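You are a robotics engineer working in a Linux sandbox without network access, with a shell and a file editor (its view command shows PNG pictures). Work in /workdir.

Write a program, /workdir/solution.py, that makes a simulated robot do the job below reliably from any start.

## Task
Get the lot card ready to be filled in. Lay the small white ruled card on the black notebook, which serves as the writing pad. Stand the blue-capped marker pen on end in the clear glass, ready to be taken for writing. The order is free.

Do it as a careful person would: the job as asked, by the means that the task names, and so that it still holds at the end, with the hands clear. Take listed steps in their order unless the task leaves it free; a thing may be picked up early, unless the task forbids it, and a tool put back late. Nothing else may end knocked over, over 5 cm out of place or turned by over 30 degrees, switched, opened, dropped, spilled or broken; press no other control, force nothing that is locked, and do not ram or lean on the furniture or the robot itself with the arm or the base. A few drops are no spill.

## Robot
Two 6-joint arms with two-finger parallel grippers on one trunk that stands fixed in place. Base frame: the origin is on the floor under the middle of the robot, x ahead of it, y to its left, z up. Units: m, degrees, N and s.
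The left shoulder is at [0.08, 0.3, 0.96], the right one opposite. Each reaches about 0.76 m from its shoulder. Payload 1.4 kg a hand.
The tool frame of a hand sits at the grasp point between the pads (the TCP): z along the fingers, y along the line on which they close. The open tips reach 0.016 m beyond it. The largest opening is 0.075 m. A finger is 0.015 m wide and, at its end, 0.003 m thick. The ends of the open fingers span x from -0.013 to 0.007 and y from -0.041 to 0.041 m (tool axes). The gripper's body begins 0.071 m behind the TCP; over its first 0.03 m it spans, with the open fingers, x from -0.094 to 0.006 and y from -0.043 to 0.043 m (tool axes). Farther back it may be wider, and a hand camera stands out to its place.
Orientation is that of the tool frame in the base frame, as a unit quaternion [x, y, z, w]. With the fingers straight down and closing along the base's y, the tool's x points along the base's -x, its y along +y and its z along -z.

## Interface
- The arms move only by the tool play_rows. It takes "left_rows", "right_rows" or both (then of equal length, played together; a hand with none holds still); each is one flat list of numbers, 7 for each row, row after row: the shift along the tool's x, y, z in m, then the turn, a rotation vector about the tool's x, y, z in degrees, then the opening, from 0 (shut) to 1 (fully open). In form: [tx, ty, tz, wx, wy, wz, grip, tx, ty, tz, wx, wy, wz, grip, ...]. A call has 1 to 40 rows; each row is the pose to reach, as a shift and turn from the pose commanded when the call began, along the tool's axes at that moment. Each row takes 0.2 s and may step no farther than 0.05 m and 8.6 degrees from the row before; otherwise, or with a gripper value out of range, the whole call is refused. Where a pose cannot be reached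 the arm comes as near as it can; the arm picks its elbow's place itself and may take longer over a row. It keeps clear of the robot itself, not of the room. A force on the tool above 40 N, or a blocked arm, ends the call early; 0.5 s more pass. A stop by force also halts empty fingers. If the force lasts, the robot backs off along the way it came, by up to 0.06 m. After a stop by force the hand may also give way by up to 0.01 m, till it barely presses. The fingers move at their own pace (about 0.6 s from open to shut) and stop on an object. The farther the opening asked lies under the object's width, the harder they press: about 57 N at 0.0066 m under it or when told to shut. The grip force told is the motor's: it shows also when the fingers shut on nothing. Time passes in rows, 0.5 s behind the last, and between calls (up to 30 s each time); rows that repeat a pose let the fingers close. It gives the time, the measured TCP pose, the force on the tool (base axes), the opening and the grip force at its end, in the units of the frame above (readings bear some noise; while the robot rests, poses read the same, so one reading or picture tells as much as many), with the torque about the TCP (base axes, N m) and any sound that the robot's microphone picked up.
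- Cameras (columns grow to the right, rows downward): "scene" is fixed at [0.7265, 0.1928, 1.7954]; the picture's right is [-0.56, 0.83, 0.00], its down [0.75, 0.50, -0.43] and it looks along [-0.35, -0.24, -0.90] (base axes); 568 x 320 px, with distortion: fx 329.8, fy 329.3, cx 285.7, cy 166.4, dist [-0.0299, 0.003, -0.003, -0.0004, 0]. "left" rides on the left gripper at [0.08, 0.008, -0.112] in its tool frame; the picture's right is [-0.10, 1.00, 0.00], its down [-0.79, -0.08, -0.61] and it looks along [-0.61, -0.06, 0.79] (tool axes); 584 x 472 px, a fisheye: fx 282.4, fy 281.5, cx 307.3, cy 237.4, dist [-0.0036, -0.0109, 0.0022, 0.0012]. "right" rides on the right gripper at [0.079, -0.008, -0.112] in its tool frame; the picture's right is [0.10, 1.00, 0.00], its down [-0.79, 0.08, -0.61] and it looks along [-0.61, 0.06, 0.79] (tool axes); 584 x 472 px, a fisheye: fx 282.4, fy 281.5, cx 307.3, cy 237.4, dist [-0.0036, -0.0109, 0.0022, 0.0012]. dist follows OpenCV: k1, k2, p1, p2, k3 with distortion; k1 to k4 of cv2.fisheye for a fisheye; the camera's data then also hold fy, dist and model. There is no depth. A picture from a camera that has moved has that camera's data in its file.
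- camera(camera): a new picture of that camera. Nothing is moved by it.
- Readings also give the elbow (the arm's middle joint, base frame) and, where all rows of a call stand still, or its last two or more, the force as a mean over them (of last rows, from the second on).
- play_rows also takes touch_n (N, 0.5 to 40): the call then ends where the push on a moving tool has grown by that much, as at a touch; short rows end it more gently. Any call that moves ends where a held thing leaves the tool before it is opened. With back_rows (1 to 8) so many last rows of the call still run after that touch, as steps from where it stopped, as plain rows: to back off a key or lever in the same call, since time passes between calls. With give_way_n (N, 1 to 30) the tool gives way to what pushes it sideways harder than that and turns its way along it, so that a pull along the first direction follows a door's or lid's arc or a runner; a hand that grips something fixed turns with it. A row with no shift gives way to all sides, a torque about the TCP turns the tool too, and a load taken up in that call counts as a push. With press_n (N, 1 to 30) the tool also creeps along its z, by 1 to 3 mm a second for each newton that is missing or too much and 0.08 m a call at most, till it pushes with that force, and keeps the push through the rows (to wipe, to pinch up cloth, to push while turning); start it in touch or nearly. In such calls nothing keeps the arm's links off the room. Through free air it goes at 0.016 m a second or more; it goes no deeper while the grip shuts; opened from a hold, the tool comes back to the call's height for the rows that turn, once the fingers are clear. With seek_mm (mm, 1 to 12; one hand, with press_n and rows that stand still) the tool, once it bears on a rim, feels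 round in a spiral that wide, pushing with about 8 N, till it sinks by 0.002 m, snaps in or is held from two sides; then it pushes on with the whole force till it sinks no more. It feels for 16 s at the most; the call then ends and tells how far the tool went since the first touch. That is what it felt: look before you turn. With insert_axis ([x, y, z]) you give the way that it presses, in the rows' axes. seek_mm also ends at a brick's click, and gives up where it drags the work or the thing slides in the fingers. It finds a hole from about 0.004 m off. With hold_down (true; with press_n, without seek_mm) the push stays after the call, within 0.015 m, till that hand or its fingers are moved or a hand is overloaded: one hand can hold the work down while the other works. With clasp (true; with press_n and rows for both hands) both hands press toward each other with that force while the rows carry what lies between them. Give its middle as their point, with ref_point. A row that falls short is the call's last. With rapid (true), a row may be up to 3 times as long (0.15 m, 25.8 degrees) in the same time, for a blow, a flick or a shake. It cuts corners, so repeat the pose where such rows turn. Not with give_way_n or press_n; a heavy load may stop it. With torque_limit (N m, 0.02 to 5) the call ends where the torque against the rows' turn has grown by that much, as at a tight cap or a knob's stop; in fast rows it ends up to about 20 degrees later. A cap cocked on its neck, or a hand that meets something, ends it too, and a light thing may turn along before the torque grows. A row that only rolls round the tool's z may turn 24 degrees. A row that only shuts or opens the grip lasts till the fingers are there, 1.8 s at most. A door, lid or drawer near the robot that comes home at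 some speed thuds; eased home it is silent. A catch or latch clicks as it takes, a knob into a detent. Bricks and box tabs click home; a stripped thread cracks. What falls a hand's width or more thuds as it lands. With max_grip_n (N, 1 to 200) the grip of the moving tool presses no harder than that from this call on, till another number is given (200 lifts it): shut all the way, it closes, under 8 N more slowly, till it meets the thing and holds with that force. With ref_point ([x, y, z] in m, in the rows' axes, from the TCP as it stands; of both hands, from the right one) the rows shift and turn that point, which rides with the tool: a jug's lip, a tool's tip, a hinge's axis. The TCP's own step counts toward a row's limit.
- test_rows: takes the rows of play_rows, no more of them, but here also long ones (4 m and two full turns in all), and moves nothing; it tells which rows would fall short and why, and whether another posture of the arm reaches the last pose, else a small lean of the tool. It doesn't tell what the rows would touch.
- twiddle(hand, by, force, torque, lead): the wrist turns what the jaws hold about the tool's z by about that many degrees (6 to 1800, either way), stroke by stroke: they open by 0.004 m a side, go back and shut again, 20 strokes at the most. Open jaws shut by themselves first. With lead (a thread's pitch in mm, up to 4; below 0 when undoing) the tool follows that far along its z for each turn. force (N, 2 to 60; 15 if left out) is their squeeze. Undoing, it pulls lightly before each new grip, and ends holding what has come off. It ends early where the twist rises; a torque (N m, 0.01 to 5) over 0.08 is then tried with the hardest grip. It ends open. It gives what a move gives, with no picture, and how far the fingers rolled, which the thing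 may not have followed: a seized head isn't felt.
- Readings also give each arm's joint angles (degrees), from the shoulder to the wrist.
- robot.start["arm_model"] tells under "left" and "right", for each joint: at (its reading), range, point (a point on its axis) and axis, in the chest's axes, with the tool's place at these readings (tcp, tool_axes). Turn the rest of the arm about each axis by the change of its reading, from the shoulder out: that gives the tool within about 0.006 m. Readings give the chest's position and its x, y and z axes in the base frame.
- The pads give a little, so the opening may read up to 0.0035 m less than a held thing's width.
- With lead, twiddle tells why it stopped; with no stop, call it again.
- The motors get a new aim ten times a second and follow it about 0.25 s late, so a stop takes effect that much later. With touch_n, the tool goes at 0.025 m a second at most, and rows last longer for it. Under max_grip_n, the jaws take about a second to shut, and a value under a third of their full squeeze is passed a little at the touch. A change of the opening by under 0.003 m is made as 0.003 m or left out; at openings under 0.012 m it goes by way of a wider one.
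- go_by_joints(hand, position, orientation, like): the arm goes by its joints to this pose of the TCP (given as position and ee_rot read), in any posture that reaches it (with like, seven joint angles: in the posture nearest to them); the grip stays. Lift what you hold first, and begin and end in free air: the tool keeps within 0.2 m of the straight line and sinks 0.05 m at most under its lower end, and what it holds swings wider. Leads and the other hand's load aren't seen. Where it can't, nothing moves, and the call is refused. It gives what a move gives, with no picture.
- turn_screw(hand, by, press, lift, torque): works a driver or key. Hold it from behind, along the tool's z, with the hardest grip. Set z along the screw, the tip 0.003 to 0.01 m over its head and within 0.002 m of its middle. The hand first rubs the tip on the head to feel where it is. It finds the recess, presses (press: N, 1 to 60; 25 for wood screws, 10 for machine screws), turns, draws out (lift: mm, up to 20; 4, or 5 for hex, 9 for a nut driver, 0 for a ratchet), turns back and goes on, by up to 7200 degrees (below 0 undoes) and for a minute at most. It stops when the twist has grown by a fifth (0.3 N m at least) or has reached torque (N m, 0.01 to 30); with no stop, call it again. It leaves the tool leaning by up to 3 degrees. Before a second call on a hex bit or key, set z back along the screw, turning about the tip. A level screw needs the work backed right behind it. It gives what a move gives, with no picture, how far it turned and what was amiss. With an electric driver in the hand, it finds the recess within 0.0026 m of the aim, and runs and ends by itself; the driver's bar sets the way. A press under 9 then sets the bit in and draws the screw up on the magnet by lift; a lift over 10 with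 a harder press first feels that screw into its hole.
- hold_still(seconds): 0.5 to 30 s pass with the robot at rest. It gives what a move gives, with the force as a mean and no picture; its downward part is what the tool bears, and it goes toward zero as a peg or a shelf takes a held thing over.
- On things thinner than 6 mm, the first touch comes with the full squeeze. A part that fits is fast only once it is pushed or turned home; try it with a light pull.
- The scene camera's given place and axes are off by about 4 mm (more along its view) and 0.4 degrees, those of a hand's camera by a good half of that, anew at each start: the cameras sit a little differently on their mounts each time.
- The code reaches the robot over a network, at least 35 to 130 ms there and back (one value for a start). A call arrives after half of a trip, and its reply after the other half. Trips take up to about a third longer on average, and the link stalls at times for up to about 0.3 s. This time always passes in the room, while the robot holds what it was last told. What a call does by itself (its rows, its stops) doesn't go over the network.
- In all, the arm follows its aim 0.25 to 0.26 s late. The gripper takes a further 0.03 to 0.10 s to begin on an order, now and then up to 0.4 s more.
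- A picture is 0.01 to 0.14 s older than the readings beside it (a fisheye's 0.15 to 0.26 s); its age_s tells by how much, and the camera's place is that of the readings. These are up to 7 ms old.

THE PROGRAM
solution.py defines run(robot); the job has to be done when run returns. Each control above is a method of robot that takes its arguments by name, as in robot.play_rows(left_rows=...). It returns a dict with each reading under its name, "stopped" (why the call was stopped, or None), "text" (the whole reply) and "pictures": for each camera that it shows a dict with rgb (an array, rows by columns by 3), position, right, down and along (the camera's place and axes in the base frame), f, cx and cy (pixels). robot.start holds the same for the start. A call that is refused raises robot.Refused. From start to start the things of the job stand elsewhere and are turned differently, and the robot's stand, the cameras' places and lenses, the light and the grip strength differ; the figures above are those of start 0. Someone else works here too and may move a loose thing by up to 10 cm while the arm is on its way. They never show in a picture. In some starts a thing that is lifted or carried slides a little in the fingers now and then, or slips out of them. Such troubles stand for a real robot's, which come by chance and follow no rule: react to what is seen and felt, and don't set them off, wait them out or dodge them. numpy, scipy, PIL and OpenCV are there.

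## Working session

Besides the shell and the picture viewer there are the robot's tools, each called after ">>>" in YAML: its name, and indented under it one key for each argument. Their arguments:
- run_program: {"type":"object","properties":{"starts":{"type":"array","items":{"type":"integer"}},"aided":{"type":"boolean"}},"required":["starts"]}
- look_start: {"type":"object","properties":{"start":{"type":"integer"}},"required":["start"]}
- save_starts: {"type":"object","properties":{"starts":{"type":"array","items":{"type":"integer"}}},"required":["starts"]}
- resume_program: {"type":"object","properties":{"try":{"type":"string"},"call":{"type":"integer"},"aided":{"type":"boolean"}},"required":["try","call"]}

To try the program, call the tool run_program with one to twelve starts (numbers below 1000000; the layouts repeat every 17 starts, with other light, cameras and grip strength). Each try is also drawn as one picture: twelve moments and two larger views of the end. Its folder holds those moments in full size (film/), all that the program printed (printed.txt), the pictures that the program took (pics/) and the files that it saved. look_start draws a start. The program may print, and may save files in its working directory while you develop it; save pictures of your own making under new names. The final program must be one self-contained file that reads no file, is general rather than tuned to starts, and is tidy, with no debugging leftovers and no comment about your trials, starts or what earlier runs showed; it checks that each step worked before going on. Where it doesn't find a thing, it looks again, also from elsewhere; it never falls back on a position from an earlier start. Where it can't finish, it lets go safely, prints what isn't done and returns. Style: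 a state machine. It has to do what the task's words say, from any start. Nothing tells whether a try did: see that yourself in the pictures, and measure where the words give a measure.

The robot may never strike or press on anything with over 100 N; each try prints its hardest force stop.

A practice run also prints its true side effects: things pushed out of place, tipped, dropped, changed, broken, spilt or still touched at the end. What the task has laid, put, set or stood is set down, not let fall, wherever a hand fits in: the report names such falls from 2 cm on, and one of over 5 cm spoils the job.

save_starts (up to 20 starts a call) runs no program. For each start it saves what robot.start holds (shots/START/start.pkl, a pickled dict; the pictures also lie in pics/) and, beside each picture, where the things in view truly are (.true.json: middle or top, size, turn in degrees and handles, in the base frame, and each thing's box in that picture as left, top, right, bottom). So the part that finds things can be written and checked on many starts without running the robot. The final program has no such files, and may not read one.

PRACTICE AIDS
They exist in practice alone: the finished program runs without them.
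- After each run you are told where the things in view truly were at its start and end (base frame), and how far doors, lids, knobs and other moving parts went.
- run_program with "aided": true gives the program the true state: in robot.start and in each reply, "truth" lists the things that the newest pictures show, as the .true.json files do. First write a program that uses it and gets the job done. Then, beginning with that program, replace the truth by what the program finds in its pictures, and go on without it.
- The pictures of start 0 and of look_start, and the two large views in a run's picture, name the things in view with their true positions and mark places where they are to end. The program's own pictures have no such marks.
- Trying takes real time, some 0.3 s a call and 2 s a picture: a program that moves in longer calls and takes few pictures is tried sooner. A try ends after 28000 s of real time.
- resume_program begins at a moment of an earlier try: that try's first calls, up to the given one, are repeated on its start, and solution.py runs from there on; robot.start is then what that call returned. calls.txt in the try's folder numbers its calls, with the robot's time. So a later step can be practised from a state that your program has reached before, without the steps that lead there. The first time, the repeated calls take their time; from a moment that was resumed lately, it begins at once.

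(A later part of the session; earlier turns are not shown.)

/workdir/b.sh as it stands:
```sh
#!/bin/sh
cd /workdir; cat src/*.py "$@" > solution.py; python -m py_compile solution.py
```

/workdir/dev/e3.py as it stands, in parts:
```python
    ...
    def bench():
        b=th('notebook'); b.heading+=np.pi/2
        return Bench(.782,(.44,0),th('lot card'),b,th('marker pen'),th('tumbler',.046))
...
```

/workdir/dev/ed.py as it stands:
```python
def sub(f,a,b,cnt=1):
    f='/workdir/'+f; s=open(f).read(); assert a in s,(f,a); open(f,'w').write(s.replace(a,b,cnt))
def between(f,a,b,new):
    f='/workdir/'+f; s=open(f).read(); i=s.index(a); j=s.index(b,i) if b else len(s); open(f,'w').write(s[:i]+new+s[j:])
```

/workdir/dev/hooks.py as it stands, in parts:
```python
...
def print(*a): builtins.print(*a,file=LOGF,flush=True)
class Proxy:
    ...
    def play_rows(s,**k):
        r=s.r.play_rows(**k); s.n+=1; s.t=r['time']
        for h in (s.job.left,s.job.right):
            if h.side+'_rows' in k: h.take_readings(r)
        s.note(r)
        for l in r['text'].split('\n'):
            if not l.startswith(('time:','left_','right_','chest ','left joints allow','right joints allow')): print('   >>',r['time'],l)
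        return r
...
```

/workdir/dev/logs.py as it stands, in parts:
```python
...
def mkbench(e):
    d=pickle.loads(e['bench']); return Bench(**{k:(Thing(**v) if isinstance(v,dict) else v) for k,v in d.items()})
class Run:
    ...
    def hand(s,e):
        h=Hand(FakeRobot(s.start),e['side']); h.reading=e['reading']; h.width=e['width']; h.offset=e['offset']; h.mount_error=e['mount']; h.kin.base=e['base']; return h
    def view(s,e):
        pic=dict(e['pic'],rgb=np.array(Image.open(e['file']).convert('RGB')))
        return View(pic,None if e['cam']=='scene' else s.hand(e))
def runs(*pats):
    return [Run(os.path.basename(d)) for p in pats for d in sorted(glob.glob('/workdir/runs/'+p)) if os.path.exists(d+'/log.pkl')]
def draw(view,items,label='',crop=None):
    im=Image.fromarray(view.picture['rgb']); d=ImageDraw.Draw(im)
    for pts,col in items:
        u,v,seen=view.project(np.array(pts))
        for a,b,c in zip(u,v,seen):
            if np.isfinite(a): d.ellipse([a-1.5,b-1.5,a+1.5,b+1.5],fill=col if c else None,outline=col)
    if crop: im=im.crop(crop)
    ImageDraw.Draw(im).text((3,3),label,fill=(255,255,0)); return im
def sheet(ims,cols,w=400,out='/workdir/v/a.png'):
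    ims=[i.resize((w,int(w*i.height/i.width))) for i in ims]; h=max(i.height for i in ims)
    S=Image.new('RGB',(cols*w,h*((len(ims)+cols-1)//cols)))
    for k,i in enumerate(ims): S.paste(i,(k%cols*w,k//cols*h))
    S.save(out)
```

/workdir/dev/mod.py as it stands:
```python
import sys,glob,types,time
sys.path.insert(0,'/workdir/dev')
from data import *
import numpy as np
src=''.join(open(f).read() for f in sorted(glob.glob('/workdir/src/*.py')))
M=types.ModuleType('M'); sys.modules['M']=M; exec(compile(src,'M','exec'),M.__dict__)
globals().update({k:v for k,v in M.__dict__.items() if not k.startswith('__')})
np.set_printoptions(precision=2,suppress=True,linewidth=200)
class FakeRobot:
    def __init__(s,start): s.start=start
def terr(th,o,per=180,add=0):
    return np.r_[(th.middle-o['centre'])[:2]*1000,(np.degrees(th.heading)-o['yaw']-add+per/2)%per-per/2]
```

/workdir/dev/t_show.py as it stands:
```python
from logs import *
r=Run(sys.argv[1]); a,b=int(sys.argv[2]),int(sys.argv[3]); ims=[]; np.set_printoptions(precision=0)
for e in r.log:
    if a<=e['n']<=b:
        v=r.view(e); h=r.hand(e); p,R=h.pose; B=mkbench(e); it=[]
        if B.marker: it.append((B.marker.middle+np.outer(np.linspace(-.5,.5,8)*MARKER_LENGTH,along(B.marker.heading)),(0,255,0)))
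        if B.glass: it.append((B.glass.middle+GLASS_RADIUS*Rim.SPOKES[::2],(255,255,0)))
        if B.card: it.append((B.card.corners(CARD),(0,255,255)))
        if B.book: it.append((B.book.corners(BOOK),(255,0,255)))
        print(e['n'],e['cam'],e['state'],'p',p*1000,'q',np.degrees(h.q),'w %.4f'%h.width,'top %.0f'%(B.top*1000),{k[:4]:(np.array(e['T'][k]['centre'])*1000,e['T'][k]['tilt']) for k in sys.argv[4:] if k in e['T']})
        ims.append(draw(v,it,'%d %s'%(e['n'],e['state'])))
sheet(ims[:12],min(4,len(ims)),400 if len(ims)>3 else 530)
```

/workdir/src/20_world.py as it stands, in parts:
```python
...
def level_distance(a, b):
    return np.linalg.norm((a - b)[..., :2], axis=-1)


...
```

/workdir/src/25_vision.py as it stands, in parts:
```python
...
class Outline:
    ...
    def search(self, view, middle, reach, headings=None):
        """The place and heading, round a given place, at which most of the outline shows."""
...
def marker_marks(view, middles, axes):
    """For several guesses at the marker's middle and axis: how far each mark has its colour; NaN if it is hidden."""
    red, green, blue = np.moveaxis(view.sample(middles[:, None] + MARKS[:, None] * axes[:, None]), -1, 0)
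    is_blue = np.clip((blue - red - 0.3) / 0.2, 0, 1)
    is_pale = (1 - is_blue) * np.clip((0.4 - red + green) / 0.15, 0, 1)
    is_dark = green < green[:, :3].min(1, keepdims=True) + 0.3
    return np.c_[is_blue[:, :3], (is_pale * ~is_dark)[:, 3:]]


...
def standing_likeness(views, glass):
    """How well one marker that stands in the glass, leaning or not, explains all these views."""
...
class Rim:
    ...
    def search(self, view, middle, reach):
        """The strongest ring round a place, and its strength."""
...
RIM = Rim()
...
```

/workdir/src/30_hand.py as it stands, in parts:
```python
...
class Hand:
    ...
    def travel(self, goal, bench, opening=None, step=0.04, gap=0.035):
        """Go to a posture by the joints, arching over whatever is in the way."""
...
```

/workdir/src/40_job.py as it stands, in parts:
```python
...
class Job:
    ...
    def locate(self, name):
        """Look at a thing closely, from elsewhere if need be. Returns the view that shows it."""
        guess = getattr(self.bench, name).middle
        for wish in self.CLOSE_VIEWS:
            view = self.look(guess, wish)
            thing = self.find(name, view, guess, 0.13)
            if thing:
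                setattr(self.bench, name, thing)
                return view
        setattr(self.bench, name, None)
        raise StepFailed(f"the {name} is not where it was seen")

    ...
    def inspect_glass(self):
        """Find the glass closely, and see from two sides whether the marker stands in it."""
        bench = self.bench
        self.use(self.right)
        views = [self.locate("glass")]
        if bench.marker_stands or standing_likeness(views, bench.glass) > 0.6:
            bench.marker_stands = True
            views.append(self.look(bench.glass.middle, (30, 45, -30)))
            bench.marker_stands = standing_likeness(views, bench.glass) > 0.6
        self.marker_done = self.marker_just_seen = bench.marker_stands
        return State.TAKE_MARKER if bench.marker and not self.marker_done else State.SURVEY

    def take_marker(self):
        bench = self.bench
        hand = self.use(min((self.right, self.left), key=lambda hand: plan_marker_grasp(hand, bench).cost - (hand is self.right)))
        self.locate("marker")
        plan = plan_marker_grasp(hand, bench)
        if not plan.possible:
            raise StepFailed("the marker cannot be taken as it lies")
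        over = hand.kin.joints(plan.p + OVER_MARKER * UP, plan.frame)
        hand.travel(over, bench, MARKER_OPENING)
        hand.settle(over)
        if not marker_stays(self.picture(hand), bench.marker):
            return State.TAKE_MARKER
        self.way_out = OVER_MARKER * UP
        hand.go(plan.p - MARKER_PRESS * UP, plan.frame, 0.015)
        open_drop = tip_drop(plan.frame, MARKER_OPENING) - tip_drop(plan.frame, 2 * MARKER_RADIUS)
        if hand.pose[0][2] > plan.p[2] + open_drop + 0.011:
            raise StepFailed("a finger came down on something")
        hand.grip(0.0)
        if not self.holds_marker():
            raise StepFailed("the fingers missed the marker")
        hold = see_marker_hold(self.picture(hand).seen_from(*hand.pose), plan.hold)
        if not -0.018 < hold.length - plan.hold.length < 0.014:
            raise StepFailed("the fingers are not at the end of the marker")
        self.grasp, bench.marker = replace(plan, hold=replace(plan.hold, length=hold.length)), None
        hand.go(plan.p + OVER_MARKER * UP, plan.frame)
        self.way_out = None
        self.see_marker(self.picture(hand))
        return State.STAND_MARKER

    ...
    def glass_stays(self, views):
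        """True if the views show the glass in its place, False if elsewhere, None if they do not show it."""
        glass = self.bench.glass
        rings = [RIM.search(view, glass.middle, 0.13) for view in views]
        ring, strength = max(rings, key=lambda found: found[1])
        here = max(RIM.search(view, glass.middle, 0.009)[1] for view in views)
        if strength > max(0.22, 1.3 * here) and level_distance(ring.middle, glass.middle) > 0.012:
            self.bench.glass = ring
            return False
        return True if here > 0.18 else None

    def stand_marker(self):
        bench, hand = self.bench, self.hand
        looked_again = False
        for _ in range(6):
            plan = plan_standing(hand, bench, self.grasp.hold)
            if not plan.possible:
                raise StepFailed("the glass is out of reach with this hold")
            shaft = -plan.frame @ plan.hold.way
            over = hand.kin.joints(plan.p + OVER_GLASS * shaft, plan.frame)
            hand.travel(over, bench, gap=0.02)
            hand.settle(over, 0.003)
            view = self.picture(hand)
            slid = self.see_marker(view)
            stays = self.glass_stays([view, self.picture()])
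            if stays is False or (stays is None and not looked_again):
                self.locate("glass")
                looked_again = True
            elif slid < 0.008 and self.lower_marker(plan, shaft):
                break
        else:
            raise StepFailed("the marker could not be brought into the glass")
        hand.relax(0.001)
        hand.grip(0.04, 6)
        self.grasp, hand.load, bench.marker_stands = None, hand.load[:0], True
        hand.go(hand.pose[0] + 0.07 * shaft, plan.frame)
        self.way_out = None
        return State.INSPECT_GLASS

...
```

```bash
cd /workdir/dev && python t_show.py 019_start29 144 162 'marker pen' tumbler
```

```text
144 right TAKE_MARKER p [ 587. -246.  863.] q [ 6. 47. 66. 42. 88. -4.] w 0.0502 top 787 {'mark': (array([ 635., -224.,  791.]), 0), 'tumb': (array([ 687., -338.,  828.]), 0)}
147 right TAKE_MARKER p [ 588. -246.  798.] q [ 6. 52. 74. 29. 88. -4.] w 0.0184 top 787 {'mark': (array([ 636., -228.,  791.]), 16), 'tumb': (array([ 687., -338.,  828.]), 0)}
149 right TAKE_MARKER p [ 585. -245.  858.] q [ 6. 48. 67. 41. 88. -4.] w 0.0184 top 787 {'mark': (array([ 632., -227.,  847.]), 17), 'tumb': (array([ 687., -338.,  828.]), 0)}
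151 right STAND_MARKER p [ 659. -362. 1022.] q [-22.  65.  33.  56.  23. 112.] w 0.0184 top 787 {'mark': (array([ 674., -335.,  972.]), 96), 'tumb': (array([ 687., -338.,  828.]), 0)}
152 scene STAND_MARKER p [ 659. -362. 1022.] q [-22.  65.  33.  56.  23. 112.] w 0.0184 top 787 {'mark': (array([ 674., -335.,  972.]), 96), 'tumb': (array([ 687., -338.,  828.]), 0)}
159 right STAND_MARKER p [ 674. -359.  906.] q [-21.  74.  41.  35.  22. 114.] w 0.0184 top 787 {'mark': (array([ 693., -334.,  862.]), 97), 'tumb': (array([ 687., -338.,  828.]), 0)}
160 scene STAND_MARKER p [ 674. -359.  906.] q [-21.  74.  41.  35.  22. 114.] w 0.0184 top 787 {'mark': (array([ 693., -334.,  862.]), 97), 'tumb': (array([ 687., -338.,  828.]), 0)}
```

View /workdir/v/a.png

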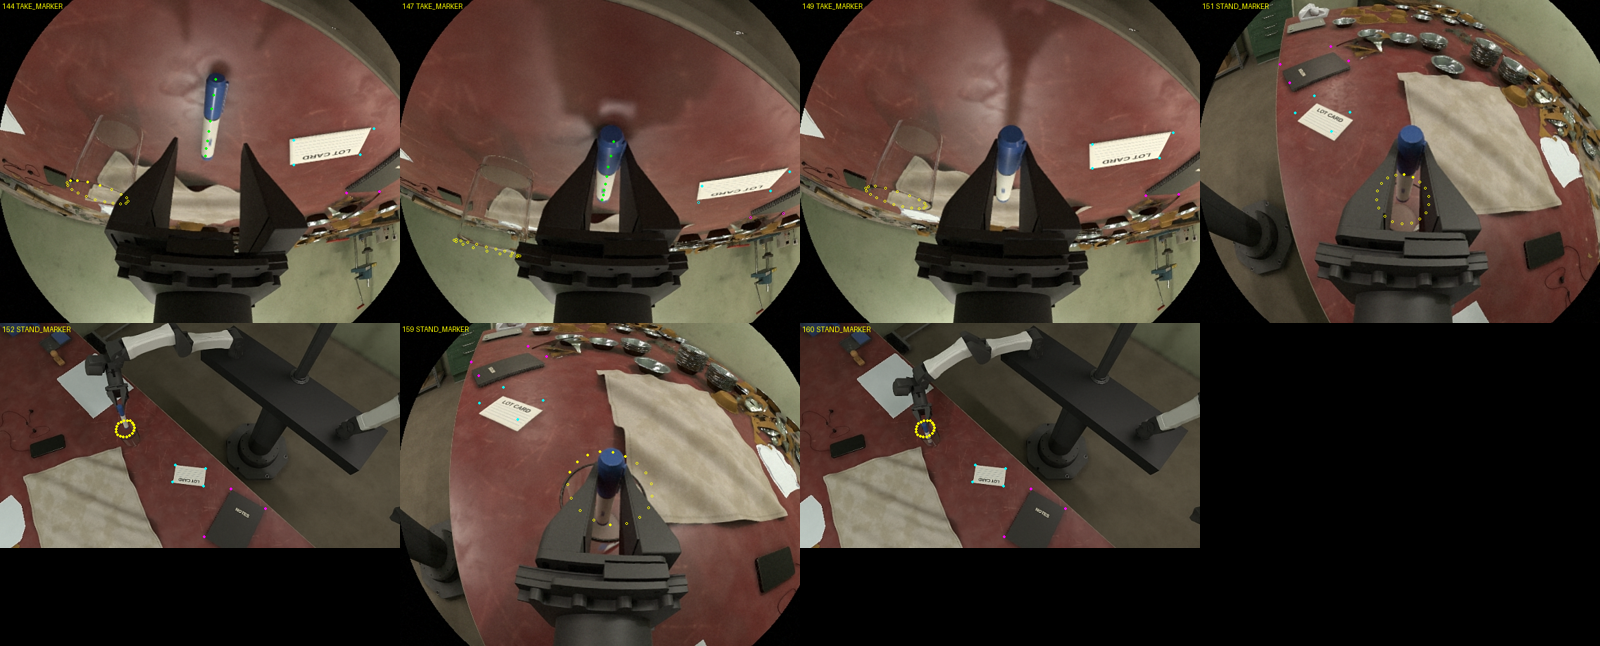

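```bash
cd /workdir && grep -A22 'lowered' runs/019_start19/log.txt | cut -c1-120; grep -h standing runs/019_start*/log.txt | sort | uniq -c; cd dev; python t_show.py 019_start19 60 88 'marker pen' >/dev/null
```

```text
    lowered True reached -1 marker-glass [-8. -3. 34.] tilt 91 lean 0
INSPECT_GLASS t=106 call 59 c[10 -4] b[ 9 -5] m- g[ 0 -5]
    standing 2 0.59
SURVEY t=115 call 63 c[10 -4] b[ 9 -5] m- g[ 2 -5]
SEARCH t=118 call 65 c[10 -4] b[ 9 -5] m- g[ 2 -5]
INSPECT_GLASS t=122 call 67 c[10 -4] b[ 9 -5] m[119 -43] g[ 2 -5]
    standing 1 0.67
    standing 2 0.55
TAKE_MARKER t=127 call 71 c[10 -4] b[ 9 -5] m[119 -43] g[ 2 -6]
TAKE_MARKER: the marker is not where it was seen
RECOVER t=139 call 77 c[10 -4] b[ 9 -5] m- g[ 2 -6]
SURVEY t=139 call 77 c[10 -4] b[ 9 -5] m- g[ 2 -6]
SEARCH t=144 call 79 c[10 -4] b[ 9 -4] m- g[ 2 -6]
INSPECT_GLASS t=147 call 81 c[10 -4] b[ 9 -4] m[118 -44] g[ 2 -6]
    standing 1 0.67
    standing 2 0.60
SURVEY t=152 call 85 c[10 -4] b[ 9 -4] m[118 -44] g[ 2 -6]
SLIDE_CARD t=156 call 87 c[10 -4] b[ 9 -4] m- g[ 2 -6]
    pressed: y 123 depth 119 tip 140 inside 36 c[10 -6]  left tilt 15 roll 85
    pressed: y 127 depth 88 tip 99 inside 35 c[ 9 -7]  left tilt 18 roll 86
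    pressed: y 137 depth 43 tip 39 inside 35 c[ 9 -6]  left tilt 18 roll 86
    pressed: y 138 depth 36 tip 31 inside 35 c[ 9 -6]  left tilt 19 roll 86
TAKE_CARD t=173 call 98 c[ 8 -6] b[ 9 -4] m- g[ 2 -6]
     11     standing 1 0.00
      1     standing 1 0.45
      2     standing 1 0.67
      1     standing 1 0.80
      6     standing 1 1.00
      1     standing 2 0.55
      1     standing 2 0.59
      2     standing 2 0.60
      6     standing 2 1.00
```

View /workdir/v/a.png

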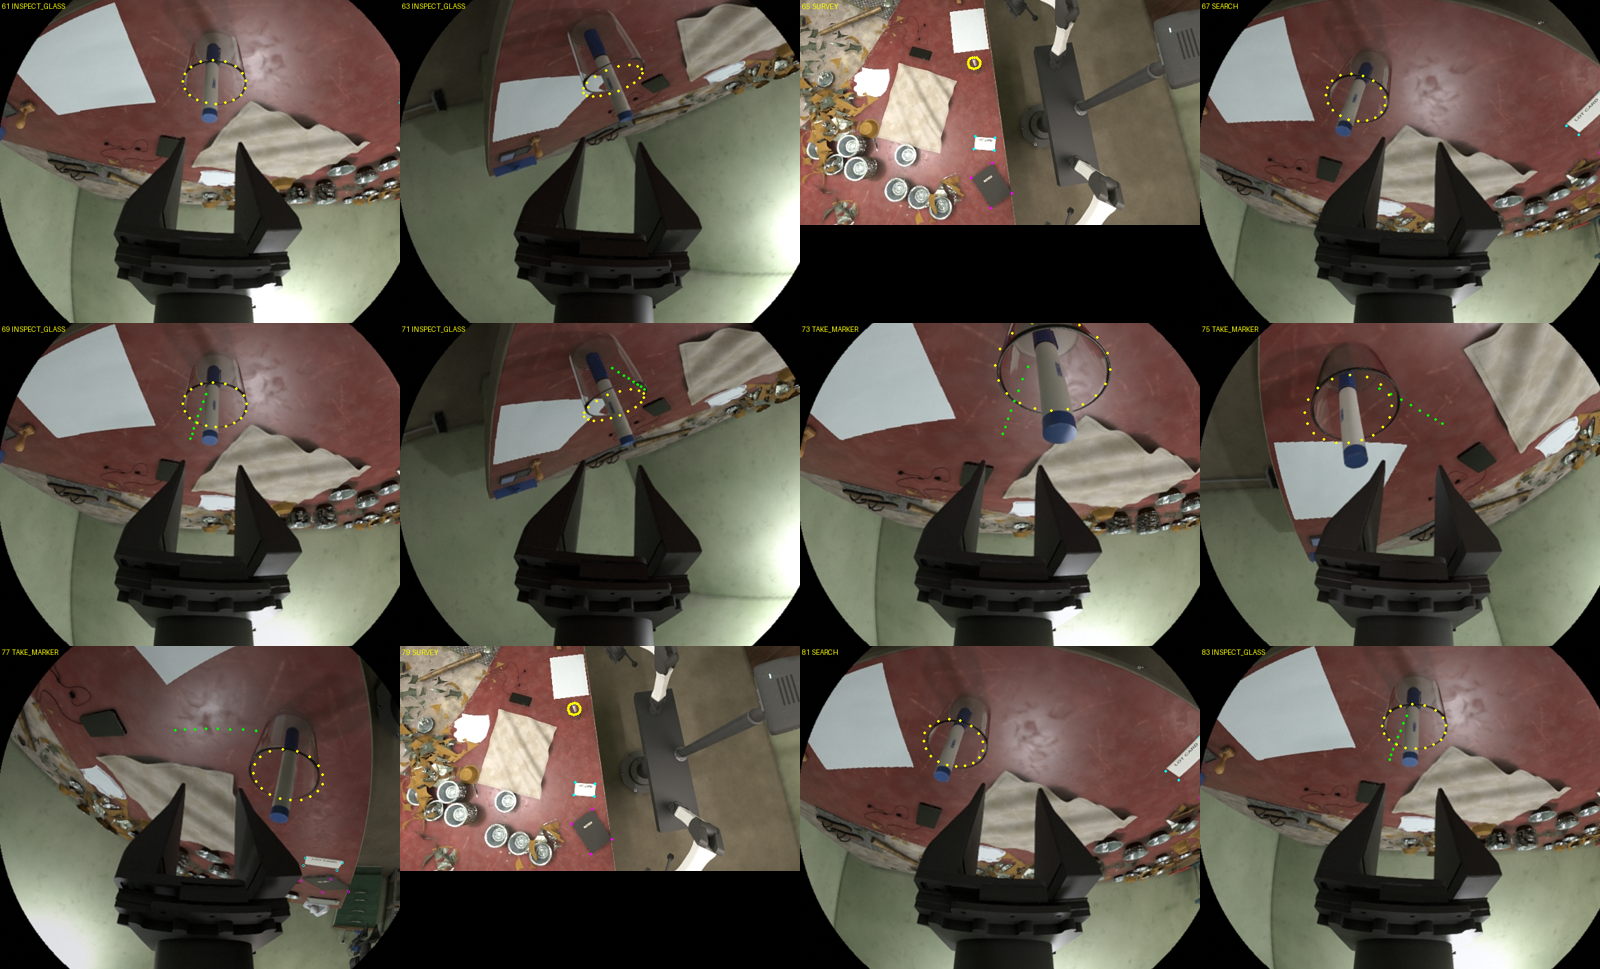

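```bash
cd /workdir && cat > solution.py <<'E'
import numpy as np
from scipy.spatial.transform import Rotation
def run(robot):
    r=robot.start
    R=Rotation.from_quat(r['right_ee_rot']).as_matrix(); d=np.array([0,0,1.])@R
    r=robot.play_rows(right_rows=sum([[*(d*h),0,0,0,0] for h in np.arange(1,10)*.008],[]))
    for k in range(2):
        m=[o for o in r['truth'] if o['name']=='marker pen']
        print(r['time'],r['right_position'],r['right_grip_width'],r['right_grasp_force'],r['stopped'],m and (m[0]['centre'],m[0]['yaw'],m[0]['tilt']))
        r=robot.play_rows(right_rows=[0,0,0,0,0,0,0]*5)
E
```

```text
(no output)
```

>>> resume_program:
  try: "019_start25"
  call: 52
  aided: true

```text
start 25: the program ran to its end; ended at 103 s after 3 calls; force stops 0; side effects: marker is still touched; picture: runs/021_start25/film.png
truly, at the start (base frame, m): lot card middle [0.614, 0.027, 0.783], turned -72.0 degrees; notebook middle [0.594, 0.245, 0.788], turned 27.0 degrees; marker pen middle [0.594, -0.129, 0.791], turned 50.0 degrees; tumbler middle [0.542, -0.272, 0.828], turned -140.0 degrees; paper offcut middle [0.802, 0.373, 0.785], turned -90.0 degrees; paper offcut middle [0.813, 0.318, 0.787], turned -89.0 degrees; large carrier bag middle [0.625, -0.657, 0.782], its own corners [[0.505, -0.5, 0.782], [0.505, -0.82, 0.782], [0.745, -0.82, 0.782], [0.745, -0.5, 0.784]], 100% lying open; paper offcut middle [0.823, 0.38, 0.787], turned -90.0 degrees
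truly, at the end (base frame, m): lot card middle [0.614, 0.027, 0.783], turned -72.0 degrees; notebook middle [0.594, 0.245, 0.788], turned 27.0 degrees; marker pen middle [0.564, -0.171, 0.823], turned 52.0 degrees; tumbler middle [0.542, -0.272, 0.828], turned -140.0 degrees; sack cloth middle [1.007, -0.159, 0.79], its own corners [[0.893, 0.151, 0.783], [0.742, -0.298, 0.785], [1.113, -0.475, 0.794], [1.275, 0.001, 0.788]], 94% lying open
99.7 [0.5864, -0.1299, 0.8596] 0.016 52.9 None ([0.564, -0.171, 0.823], 52.0, 65)
101.3 [0.5864, -0.1299, 0.8596] 0.016 53.6 None ([0.564, -0.171, 0.823], 52.0, 65)
```

```bash
cd /workdir && PYTHONPATH=dev python - <<'E'
from ed import *
V='src/25_vision.py'; J='src/40_job.py'
sub(V,"is_blue = np.clip((blue - red - 0.3) / 0.2, 0, 1)\n    is_pale = (1 - is_blue) * np.clip((0.4","is_blue = np.clip((blue - red - 0.17) / 0.2, 0, 1)\n    is_pale = (1 - is_blue) * np.clip((0.4")
sub(V,"keepdims=True) + 0.3\n","keepdims=True) + 0.22\n")
sub(J,"standing_likeness(views, bench.glass) > 0.6:","standing_likeness(views, bench.glass) > 0.5:")
sub(J,"bench.marker_stands = standing_likeness(views, bench.glass) > 0.6","bench.marker_stands = standing_likeness(views, bench.glass) > 0.45")
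sub(J,"""        hand.go(plan.p + OVER_MARKER * UP, plan.frame)
        self.way_out = None
        self.see_marker""","""        hand.go(plan.p + OVER_MARKER * UP, plan.frame, 0.008)
        self.way_out = None
        self.see_marker""")
sub(J,"hand.travel(over, bench, gap=0.02)","hand.travel(over, bench, step=0.025, gap=0.02)")
sub(J,"RIM.search(view, glass.middle, 0.009)[1]","RIM.search(view, glass.middle, 0.015)[1]")
sub(J,"level_distance(ring.middle, glass.middle) > 0.012","level_distance(ring.middle, glass.middle) > 0.02")
sub(J,"""            if thing:
                setattr(self.bench, name, thing)
                return view""","""            if thing:
                if name == "glass" and level_distance(thing.middle, guess) < 0.02:
                    thing.middle[:2] = (thing.middle[:2] + guess[:2]) / 2
                setattr(self.bench, name, thing)
                return view""")
E
./b.sh dev/hooks.py; cat dev/t_false.py; cd dev; cat > t_stand.py <<'E'
from logs import *
for r in runs(*sys.argv[1:]):
    out=[]
    for k,e in enumerate(r.log):
        if e['state'] in('INSPECT_GLASS','SURVEY') and 'tumbler' in e['T'] and 'marker pen' in e['T']:
            v=r.view(e); b=mkbench(e); T=e['T']; inside=abs(T['marker pen']['centre'][2]-.86)<.012
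            if not b.glass or (e['cam']=='scene' and not inside and k>3): continue
            g=RIM.search(v,np.r_[(T['tumbler']['centre']+r.shift)[:2],b.top+GLASS_HEIGHT],.02)[0]
            out.append('%s%s%.2f'%('+' if inside else '-',e['cam'][0],standing_likeness([v],g)))
    print(r.name,' '.join(out))
E
python t_stand.py '019*' '018*'
```

```text
from mod import *
import mod
TC=pickle.load(open('dev/true_cal.pkl','rb'))
F={'lot card':(CARD_OUTLINE,.085),'notebook':(BOOK_OUTLINE,.16),'marker pen':(MARKER_OUTLINE,.08),'tumbler':(RIM,.05)}
def score(f,v,mid,reach):
    mid=np.r_[mid[:2],.781+f.height]
    if f is RIM: return f.search(v,mid,reach)
    return f.fit(v,f.search(v,mid,reach))
def blank(v,o,rad,z):
    a=along(degrees(0,350,10)); P=np.vstack([np.r_[o['centre'][:2],zz]+a*rad for zz in (.782,z)]); u,vv,_=v.project(P)
    m=np.zeros(v.colour.shape[:2],np.uint8); cv2.fillConvexPoly(m,cv2.convexHull(np.c_[u,vv].astype(np.int32)),1)
    w=copy(v); w.colour=v.colour.copy(); w.colour[m>0]=np.nan; return w
R={(n,k):[] for n in F for k in ('scene','hand')}
for d in runs():
    L=loadrun(d)
    for n,(f,rad) in F.items():
        r=L[1]; v=View(r['pictures']['scene']); o=r['all'][n]; mid=np.array([.58,0,0]); th,s=score(f,v,mid,(.2,.6))
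        th2,s2=score(f,blank(v,o,rad,.781+f.height),mid,(.2,.6)); R[n,'scene'].append((s,s2,np.linalg.norm((th.middle-o['centre'])[:2])))
        if s2>.7*f.enough: print(d,n,'false',s2,th2.middle)
        if n=='notebook' or (d,'right') not in TC: continue
        r=L[{'lot card':8,'marker pen':10,'tumbler':11}[n]]; h=Hand(FakeRobot(L[0]),'right'); h.offset=TC[d,'right'][:6]; h.mount_error=TC[d,'right'][6:12]; h.reading=r['q']
        v=View(r['pictures']['right'],h); o=r['all'][n]; mid=np.array(o['centre']); th,s=score(f,v,mid,.14); th2,s2=score(f,blank(v,o,rad,.781+f.height),mid,.14); R[n,'hand'].append((s,s2,np.linalg.norm((th.middle-o['centre'])[:2])))
for k,x in R.items():
    if x: x=np.array(x); print(k,'true',np.sort(x[:,0]),'\n    false',np.sort(x[:,1])[-5:],'err',x[:,2].max().round(4))
019_start17 -r0.00 +r1.00 +r1.00 +s1.00 +s1.00
019_start18 -r0.00 +r1.00 +r1.00 +s1.00 +s1.00
019_start19 -r0.00 +r1.00 +r1.00 +s0.85 +r1.00 +r1.00 +s0.88 +r1.00 +r1.00 +s0.79 +s0.87 +r1.00 +r1.00 +s0.86
019_start21 -r0.00 +r1.00 +r1.00 +s0.80 +s0.80
019_start22 -r0.00 +r1.00 +r1.00 +s1.00 +s1.00 +s1.00
019_start23 -r0.00 +r1.00 +r1.00 +s1.00 +s1.00
019_start25 -r0.00 -r0.00
019_start29 -r0.00 -r0.00 -r0.00 +r1.00 +r1.00 +r1.00 +s1.00 +s1.00
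018_start0 -r0.00 -r0.67 -r0.00 -r0.67 -r0.00 -r1.00 -r1.00 -r1.00 -r1.00 -r1.00 -r1.00 -r0.00 -r0.00 -r0.00 -r0.00 -r0.00 -r0.00
018_start12 -r0.00 -r0.00 -r0.00
018_start3 -r0.00 -r0.00 -r0.00 +r1.00 +r1.00 +s1.00 +s1.00 +s1.00 +s1.00 +s1.00 +s1.00 +s1.00 +s1.00 +s1.00 +s1.00
018_start5 -r0.00 -r0.00 -r0.00 -r0.00 -r0.00 -r0.00 -r0.00 -r0.00 -r0.00 -r0.00 -r0.00 -r0.00
```

```bash
cd /workdir/dev && cat > /tmp/q.py <<'E'
import sys; sys.path.insert(0,'/workdir/dev')
from logs import *
r=Run('018_start0'); ims=[]; prev=None
for e in r.log:
    if e['state']=='INSPECT_GLASS':
        v=r.view(e); b=mkbench(e); T=e['T']; g=RIM.search(v,np.r_[(T['tumbler']['centre']+r.shift)[:2],b.top+GLASS_HEIGHT],.02)[0]
        s=standing_likeness([v],g)
        if s>.5: print(e['n'],'%.2f'%s,T['marker pen']['centre'],T['marker pen']['tilt'],T['tumbler']['centre'],T['tumbler']['tilt'],prev and e['n']-prev[0]==2 and standing_likeness([prev[1],v],g)); ims.append(draw(v,[(g.middle+GLASS_RADIUS*Rim.SPOKES,(255,255,0))],str(e['n'])))
        prev=e['n'],v
sheet(ims[:8],4)
E
python /tmp/q.py
```

```text
45 0.67 [0.568, -0.152, 0.791] 0 [0.481, -0.27, 0.828] 0 False
130 0.67 [0.573, -0.147, 0.791] 0 [0.521, -0.268, 0.828] 0 False
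151 1.00 [0.452, -0.271, 0.97] 29 [0.494, -0.303, 0.828] 0 False
153 1.00 [0.405, -0.235, 0.925] 66 [0.494, -0.303, 0.828] 0 1.0
164 1.00 [0.425, -0.298, 0.971] 29 [0.494, -0.303, 0.828] 0 False
166 1.00 [0.402, -0.234, 0.925] 66 [0.494, -0.303, 0.828] 0 0.33333334
174 1.00 [0.422, -0.302, 0.971] 28 [0.494, -0.303, 0.828] 0 False
176 1.00 [0.404, -0.236, 0.924] 66 [0.494, -0.303, 0.828] 0 0.33333334
```

View /workdir/v/a.png

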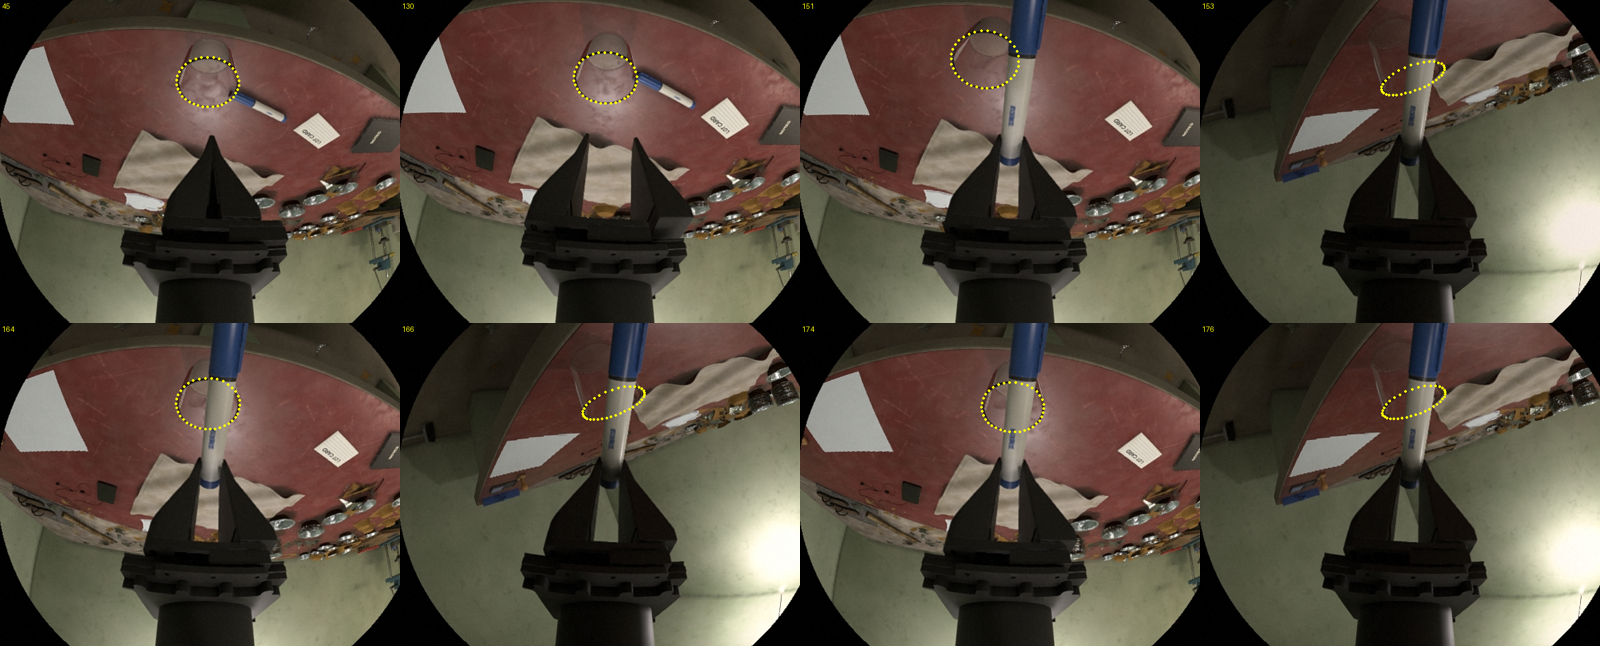

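>>> run_program:
  starts: [20,24,26,27,28,30,31,32,33]
  aided: true

```text
start 20: the program ran to its end; ended at 170 s after 97 calls; force stops 0; side effects: none; picture: runs/022_start20/film.png
truly, at the start (base frame, m): lot card middle [0.588, 0.018, 0.783], turned 21.0 degrees; notebook middle [0.57, 0.29, 0.788], turned 174.0 degrees; marker pen middle [0.635, -0.192, 0.791], turned -78.0 degrees; tumbler middle [0.559, -0.382, 0.828], turned -100.0 degrees; paper offcut middle [0.763, 0.318, 0.787], turned -89.0 degrees; paper offcut middle [0.752, 0.373, 0.785], turned -90.0 degrees; paper offcut middle [0.773, 0.38, 0.787], turned -90.0 degrees; long paper trimming middle [0.786, 0.36, 0.792], its own corners [[0.718, 0.416, 0.79], [0.75, 0.37, 0.796], [0.86, 0.31, 0.785], [0.729, 0.425, 0.789]], 100% lying open; paper offcut middle [0.77, 0.416, 0.809], turned -99.0 degrees; paper offcut middle [0.796, 0.295, 0.785], turned -86.0 degrees; paper offcut middle [0.801, 0.337, 0.787], turned -90.0 degrees; paper offcut middle [0.784, 0.374, 0.789], turned -89.0 degrees; large carrier bag middle [0.575, -0.657, 0.782], its own corners [[0.455, -0.5, 0.782], [0.455, -0.82, 0.782], [0.695, -0.82, 0.782], [0.695, -0.5, 0.784]], 100% lying open; paper offcut middle [0.766, 0.429, 0.784], turned -90.0 degrees
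truly, at the end (base frame, m): lot card middle [0.571, 0.294, 0.796], turned 61.0 degrees; notebook middle [0.57, 0.29, 0.788], turned 174.0 degrees; marker pen middle [0.56, -0.385, 0.861], turned 35.0 degrees; tumbler middle [0.559, -0.382, 0.828], turned -100.0 degrees; kitchen scale tare button middle [0.494, 0.785, 0.801], slid to -0.0 (shut 0.0, open 0.002); large carrier bag middle [0.575, -0.657, 0.782], its own corners [[0.455, -0.5, 0.782], [0.455, -0.82, 0.782], [0.695, -0.82, 0.782], [0.695, -0.5, 0.784]], 100% lying open; kitchen scale middle [0.58, 0.84, 0.791], turned -90.0 degrees
truly, parts that move: kitchen scale tare button slides from 0 (shut) to 2 (open) mm: -0 at the start, -0 to -0 on the way, -0 at the end

start 24: the program ran to its end; ended at 266 s after 150 calls; force stops 0; side effects: none; picture: runs/022_start24/film.png
truly, at the start (base frame, m): lot card middle [0.53, 0.071, 0.783], turned 95.0 degrees; notebook middle [0.531, 0.262, 0.788], turned -60.0 degrees; marker pen middle [0.563, -0.082, 0.791], turned -32.0 degrees; tumbler middle [0.567, -0.326, 0.828], turned -134.0 degrees; paper offcut middle [0.763, 0.318, 0.787], turned -89.0 degrees; paper offcut middle [0.752, 0.373, 0.785], turned -90.0 degrees; paper offcut middle [0.773, 0.38, 0.787], turned -90.0 degrees; long paper trimming middle [0.786, 0.36, 0.792], its own corners [[0.718, 0.416, 0.79], [0.75, 0.37, 0.796], [0.86, 0.31, 0.785], [0.729, 0.425, 0.789]], 100% lying open; paper offcut middle [0.796, 0.295, 0.785], turned -86.0 degrees; paper offcut middle [0.77, 0.416, 0.809], turned -99.0 degrees; paper offcut middle [0.801, 0.337, 0.787], turned -90.0 degrees; paper offcut middle [0.784, 0.374, 0.789], turned -89.0 degrees; paper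 offcut middle [0.766, 0.429, 0.784], turned -90.0 degrees; large carrier bag middle [0.575, -0.657, 0.782], its own corners [[0.455, -0.5, 0.782], [0.455, -0.82, 0.782], [0.695, -0.82, 0.782], [0.695, -0.5, 0.784]], 100% lying open
truly, at the end (base frame, m): lot card middle [0.533, 0.258, 0.796], turned 69.0 degrees; notebook middle [0.531, 0.262, 0.788], turned -60.0 degrees; marker pen middle [0.563, -0.326, 0.861], turned -74.0 degrees; tumbler middle [0.567, -0.326, 0.828], turned -134.0 degrees; large carrier bag middle [0.575, -0.657, 0.782], its own corners [[0.455, -0.5, 0.782], [0.455, -0.82, 0.782], [0.695, -0.82, 0.782], [0.695, -0.5, 0.784]], 100% lying open
truly, parts that move: kitchen scale tare button slides from 0 (shut) to 2 (open) mm: -0 at the start, -0 to -0 on the way, -0 at the end
1x TAKE_MARKER: the fingers are not at the end of the marker; 1x    >> 95.7 stopped in row 10 (right hand): the held thing left the too; 1x STAND_MARKER: right hand: stopped in row 10 (right hand): the held thi; 1x    >> 116.6 stopped in row 6 (right hand): the held thing left the too; 1x TAKE_MARKER: right hand: stopped in row 6 (right hand): the held thing

start 26: the program ran to its end; ended at 158 s after 92 calls; force stops 0; side effects: none; picture: runs/022_start26/film.png
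truly, at the start (base frame, m): lot card middle [0.622, 0.055, 0.783], turned 170.0 degrees; notebook middle [0.54, 0.295, 0.788], turned -156.0 degrees; marker pen middle [0.574, -0.126, 0.791], turned 125.0 degrees; tumbler middle [0.49, -0.295, 0.828], turned -132.0 degrees; paper offcut middle [0.763, 0.318, 0.787], turned -89.0 degrees; paper offcut middle [0.752, 0.373, 0.785], turned -90.0 degrees; paper offcut middle [0.773, 0.38, 0.787], turned -90.0 degrees; long paper trimming middle [0.786, 0.36, 0.792], its own corners [[0.718, 0.416, 0.79], [0.75, 0.37, 0.796], [0.86, 0.31, 0.785], [0.729, 0.425, 0.789]], 100% lying open; paper offcut middle [0.77, 0.416, 0.809], turned -99.0 degrees; paper offcut middle [0.796, 0.295, 0.785], turned -86.0 degrees; paper offcut middle [0.801, 0.337, 0.787], turned -90.0 degrees; paper offcut middle [0.784, 0.374, 0.789], turned -89.0 degrees; paper offcut middle [0.766, 0.429, 0.784], turned -90.0 degrees; large carrier bag middle [0.575, -0.657, 0.782], its own corners [[0.455, -0.5, 0.782], [0.455, -0.82, 0.782], [0.695, -0.82, 0.782], [0.695, -0.5, 0.784]], 100% lying open
truly, at the end (base frame, m): lot card middle [0.544, 0.293, 0.796], turned 145.0 degrees; notebook middle [0.54, 0.295, 0.788], turned -156.0 degrees; marker pen middle [0.517, -0.346, 0.861], turned 70.0 degrees; tumbler middle [0.513, -0.342, 0.828], turned -130.0 degrees; large carrier bag middle [0.575, -0.657, 0.782], its own corners [[0.455, -0.5, 0.782], [0.455, -0.82, 0.782], [0.695, -0.82, 0.782], [0.695, -0.5, 0.784]], 100% lying open
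truly, parts that move: kitchen scale tare button slides from 0 (shut) to 2 (open) mm: -0 at the start, -0 to -0 on the way, -0 at the end

start 27: the program ran to its end; ended at 199 s after 108 calls; force stops 0; side effects: none; picture: runs/022_start27/film.png
truly, at the start (base frame, m): lot card middle [0.622, 0.073, 0.783], turned 179.0 degrees; notebook middle [0.52, 0.27, 0.788], turned -1.0 degrees; marker pen middle [0.486, -0.104, 0.791], turned 148.0 degrees; tumbler middle [0.623, -0.33, 0.828], turned -153.0 degrees; paper offcut middle [0.763, 0.318, 0.787], turned -89.0 degrees; paper offcut middle [0.752, 0.373, 0.785], turned -90.0 degrees; paper offcut middle [0.773, 0.38, 0.787], turned -90.0 degrees; long paper trimming middle [0.786, 0.36, 0.792], its own corners [[0.718, 0.416, 0.79], [0.75, 0.37, 0.796], [0.86, 0.31, 0.785], [0.729, 0.425, 0.789]], 100% lying open; paper offcut middle [0.796, 0.295, 0.785], turned -86.0 degrees; paper offcut middle [0.77, 0.416, 0.809], turned -99.0 degrees; paper offcut middle [0.801, 0.337, 0.787], turned -90.0 degrees; paper offcut middle [0.784, 0.374, 0.789], turned -89.0 degrees; paper offcut middle [0.766, 0.429, 0.784], turned -90.0 degrees; large carrier bag middle [0.575, -0.657, 0.782], its own corners [[0.455, -0.5, 0.782], [0.455, -0.82, 0.782], [0.695, -0.82, 0.782], [0.695, -0.5, 0.784]], 100% lying open
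truly, at the end (base frame, m): lot card middle [0.525, 0.269, 0.796], turned -129.0 degrees; notebook middle [0.52, 0.27, 0.788], turned -1.0 degrees; marker pen middle [0.605, -0.341, 0.859], turned -156.0 degrees; tumbler middle [0.623, -0.33, 0.828], turned -153.0 degrees; large carrier bag middle [0.575, -0.657, 0.782], its own corners [[0.455, -0.5, 0.782], [0.455, -0.82, 0.782], [0.695, -0.82, 0.782], [0.695, -0.5, 0.784]], 100% lying open; kitchen scale middle [0.58, 0.84, 0.791], turned -90.0 degrees
truly, parts that move: kitchen scale tare button slides from 0 (shut) to 2 (open) mm: -0 at the start, -0 to -0 on the way, -0 at the end
1x CALIBRATE: the views of the card do not agree

start 28: the program ran to its end; ended at 188 s after 105 calls; force stops 0; side effects: none; picture: runs/022_start28/film.png
truly, at the start (base frame, m): lot card middle [0.595, 0.131, 0.783], turned -137.0 degrees; notebook middle [0.534, 0.393, 0.788], turned 104.0 degrees; marker pen middle [0.579, 0.001, 0.791], turned -15.0 degrees; tumbler middle [0.504, -0.316, 0.828], turned 48.0 degrees; paper offcut middle [0.763, 0.318, 0.787], turned -89.0 degrees; paper offcut middle [0.752, 0.373, 0.785], turned -90.0 degrees; paper offcut middle [0.773, 0.38, 0.787], turned -90.0 degrees; long paper trimming middle [0.786, 0.36, 0.792], its own corners [[0.718, 0.416, 0.79], [0.75, 0.37, 0.796], [0.86, 0.31, 0.785], [0.729, 0.425, 0.789]], 100% lying open; paper offcut middle [0.77, 0.416, 0.809], turned -99.0 degrees; paper offcut middle [0.796, 0.295, 0.785], turned -86.0 degrees; large carrier bag middle [0.575, -0.657, 0.782], its own corners [[0.455, -0.5, 0.782], [0.455, -0.82, 0.782], [0.695, -0.82, 0.782], [0.695, -0.5, 0.784]], 100% lying open; paper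 offcut middle [0.801, 0.337, 0.787], turned -90.0 degrees; paper offcut middle [0.784, 0.374, 0.789], turned -89.0 degrees; paper offcut middle [0.766, 0.429, 0.784], turned -90.0 degrees
truly, at the end (base frame, m): lot card middle [0.54, 0.399, 0.796], turned -155.0 degrees; notebook middle [0.534, 0.393, 0.788], turned 104.0 degrees; marker pen middle [0.504, -0.317, 0.861], turned -153.0 degrees; tumbler middle [0.504, -0.316, 0.828], turned 48.0 degrees; large carrier bag middle [0.575, -0.657, 0.782], its own corners [[0.455, -0.5, 0.782], [0.455, -0.82, 0.782], [0.695, -0.82, 0.782], [0.695, -0.5, 0.784]], 100% lying open
truly, parts that move: kitchen scale tare button slides from 0 (shut) to 2 (open) mm: -0 at the start, -0 to -0 on the way, -0 at the end

start 30: the program ran to its end; ended at 493 s after 291 calls; force stops 0; side effects: tumbler was pushed out of place; picture: runs/022_start30/film.png
truly, at the start (base frame, m): lot card middle [0.534, 0.05, 0.783], turned -37.0 degrees; notebook middle [0.522, 0.384, 0.788], turned -87.0 degrees; marker pen middle [0.509, -0.053, 0.791], turned -18.0 degrees; tumbler middle [0.586, -0.307, 0.828], turned -11.0 degrees; paper offcut middle [0.763, 0.318, 0.787], turned -89.0 degrees; paper offcut middle [0.752, 0.373, 0.785], turned -90.0 degrees; paper offcut middle [0.773, 0.38, 0.787], turned -90.0 degrees; long paper trimming middle [0.786, 0.36, 0.792], its own corners [[0.718, 0.416, 0.79], [0.75, 0.37, 0.796], [0.86, 0.31, 0.785], [0.729, 0.425, 0.789]], 100% lying open; large carrier bag middle [0.575, -0.657, 0.782], its own corners [[0.455, -0.5, 0.782], [0.455, -0.82, 0.782], [0.695, -0.82, 0.782], [0.695, -0.5, 0.784]], 100% lying open; paper offcut middle [0.77, 0.416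, 0.809], turned -99.0 degrees; paper offcut middle [0.796, 0.295, 0.785], turned -86.0 degrees; paper offcut middle [0.801, 0.337, 0.787], turned -90.0 degrees; paper offcut middle [0.784, 0.374, 0.789], turned -89.0 degrees; paper offcut middle [0.766, 0.429, 0.784], turned -90.0 degrees
truly, at the end (base frame, m): lot card middle [0.53, 0.386, 0.796], turned -15.0 degrees; notebook middle [0.521, 0.384, 0.788], turned -87.0 degrees; marker pen middle [0.656, -0.328, 0.861], turned 32.0 degrees; tumbler middle [0.659, -0.328, 0.828], turned 7.0 degrees; large carrier bag middle [0.575, -0.657, 0.782], its own corners [[0.455, -0.5, 0.782], [0.455, -0.82, 0.782], [0.695, -0.82, 0.782], [0.695, -0.5, 0.784]], 100% lying open
truly, parts that move: kitchen scale tare button slides from 0 (shut) to 2 (open) mm: -0 at the start, -0 to -0 on the way, -0 at the end
3x STAND_MARKER: the marker could not be brought into the glass

start 31: the program ran to its end; ended at 191 s after 104 calls; force stops 0; side effects: none; picture: runs/022_start31/film.png
truly, at the start (base frame, m): lot card middle [0.595, 0.105, 0.783], turned -132.0 degrees; notebook middle [0.612, 0.33, 0.788], turned 161.0 degrees; marker pen middle [0.542, -0.132, 0.791], turned 93.0 degrees; tumbler middle [0.623, -0.21, 0.828], turned 126.0 degrees; paper offcut middle [0.813, 0.318, 0.787], turned -89.0 degrees; paper offcut middle [0.802, 0.373, 0.785], turned -90.0 degrees; large carrier bag middle [0.625, -0.657, 0.782], its own corners [[0.505, -0.5, 0.782], [0.505, -0.82, 0.782], [0.745, -0.82, 0.782], [0.745, -0.5, 0.784]], 100% lying open; paper offcut middle [0.823, 0.38, 0.787], turned -90.0 degrees
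truly, at the end (base frame, m): lot card middle [0.612, 0.334, 0.796], turned -117.0 degrees; notebook middle [0.611, 0.33, 0.788], turned 161.0 degrees; marker pen middle [0.626, -0.204, 0.861], turned -26.0 degrees; tumbler middle [0.623, -0.21, 0.828], turned 126.0 degrees; large carrier bag middle [0.625, -0.657, 0.782], its own corners [[0.505, -0.5, 0.782], [0.505, -0.82, 0.782], [0.745, -0.82, 0.782], [0.745, -0.5, 0.784]], 100% lying open
truly, parts that move: kitchen scale tare button slides from 0 (shut) to 2 (open) mm: -0 at the start, -0 to -0 on the way, -0 at the end
1x STAND_MARKER: right hand: no clear way

start 32: the program ran to its end; ended at 159 s after 88 calls; force stops 0; side effects: none; picture: runs/022_start32/film.png
truly, at the start (base frame, m): lot card middle [0.614, 0.179, 0.783], turned 4.0 degrees; notebook middle [0.514, 0.345, 0.788], turned 174.0 degrees; marker pen middle [0.512, -0.122, 0.791], turned 171.0 degrees; tumbler middle [0.596, -0.272, 0.828], turned 10.0 degrees; large carrier bag middle [0.575, -0.607, 0.782], its own corners [[0.455, -0.45, 0.782], [0.455, -0.77, 0.782], [0.695, -0.77, 0.782], [0.695, -0.45, 0.784]], 100% lying open; paper offcut middle [0.763, 0.368, 0.787], turned -89.0 degrees; paper offcut middle [0.752, 0.423, 0.785], turned -90.0 degrees; paper offcut middle [0.773, 0.43, 0.787], turned -90.0 degrees; paper offcut middle [0.796, 0.345, 0.785], turned -86.0 degrees; long paper trimming middle [0.786, 0.41, 0.792], its own corners [[0.718, 0.466, 0.79], [0.75, 0.42, 0.796], [0.86, 0.36, 0.785], [0.729, 0.475, 0.789]], 100% lying open; paper offcut middle [0.801, 0.387, 0.787], turned -90.0 degrees; paper offcut middle [0.784, 0.424, 0.789], turned -89.0 degrees; paper offcut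 middle [0.77, 0.466, 0.809], turned -99.0 degrees; paper offcut middle [0.766, 0.479, 0.784], turned -90.0 degrees
truly, at the end (base frame, m): lot card middle [0.519, 0.351, 0.796], turned 59.0 degrees; notebook middle [0.514, 0.345, 0.788], turned 174.0 degrees; marker pen middle [0.598, -0.27, 0.861], turned 74.0 degrees; tumbler middle [0.596, -0.272, 0.828], turned 10.0 degrees; large carrier bag middle [0.575, -0.607, 0.782], its own corners [[0.455, -0.45, 0.782], [0.455, -0.77, 0.782], [0.695, -0.77, 0.782], [0.695, -0.45, 0.784]], 100% lying open

start 33: the program ran to its end; ended at 155 s after 88 calls; force stops 0; side effects: none; picture: runs/022_start33/film.png
truly, at the start (base frame, m): lot card middle [0.488, 0.077, 0.783], turned 82.0 degrees; notebook middle [0.57, 0.288, 0.788], turned -176.0 degrees; marker pen middle [0.519, -0.077, 0.791], turned -62.0 degrees; tumbler middle [0.597, -0.375, 0.828], turned 10.0 degrees; paper offcut middle [0.752, 0.323, 0.785], turned -90.0 degrees; paper offcut middle [0.763, 0.268, 0.787], turned -89.0 degrees; paper offcut middle [0.773, 0.33, 0.787], turned -90.0 degrees; paper offcut middle [0.77, 0.366, 0.809], turned -99.0 degrees; paper offcut middle [0.766, 0.379, 0.784], turned -90.0 degrees; long paper trimming middle [0.786, 0.31, 0.792], its own corners [[0.718, 0.366, 0.79], [0.75, 0.32, 0.796], [0.86, 0.26, 0.785], [0.729, 0.375, 0.789]], 100% lying open; paper offcut middle [0.784, 0.324, 0.789], turned -89.0 degrees; paper offcut middle [0.801, 0.287, 0.787], turned -90.0 degrees; paper offcut middle [0.796, 0.245, 0.785], turned -86.0 degrees
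truly, at the end (base frame, m): lot card middle [0.575, 0.292, 0.796], turned 84.0 degrees; notebook middle [0.57, 0.288, 0.788], turned -176.0 degrees; marker pen middle [0.571, -0.337, 0.861], turned -51.0 degrees; tumbler middle [0.57, -0.332, 0.828], turned 11.0 degrees; large carrier bag middle [0.575, -0.707, 0.782], its own corners [[0.455, -0.55, 0.782], [0.455, -0.87, 0.782], [0.695, -0.87, 0.782], [0.695, -0.55, 0.784]], 100% lying open
truly, parts that move: kitchen scale tare button slides from 0 (shut) to 2 (open) mm: -0 at the start, -0 to -0 on the way, -0 at the end
```

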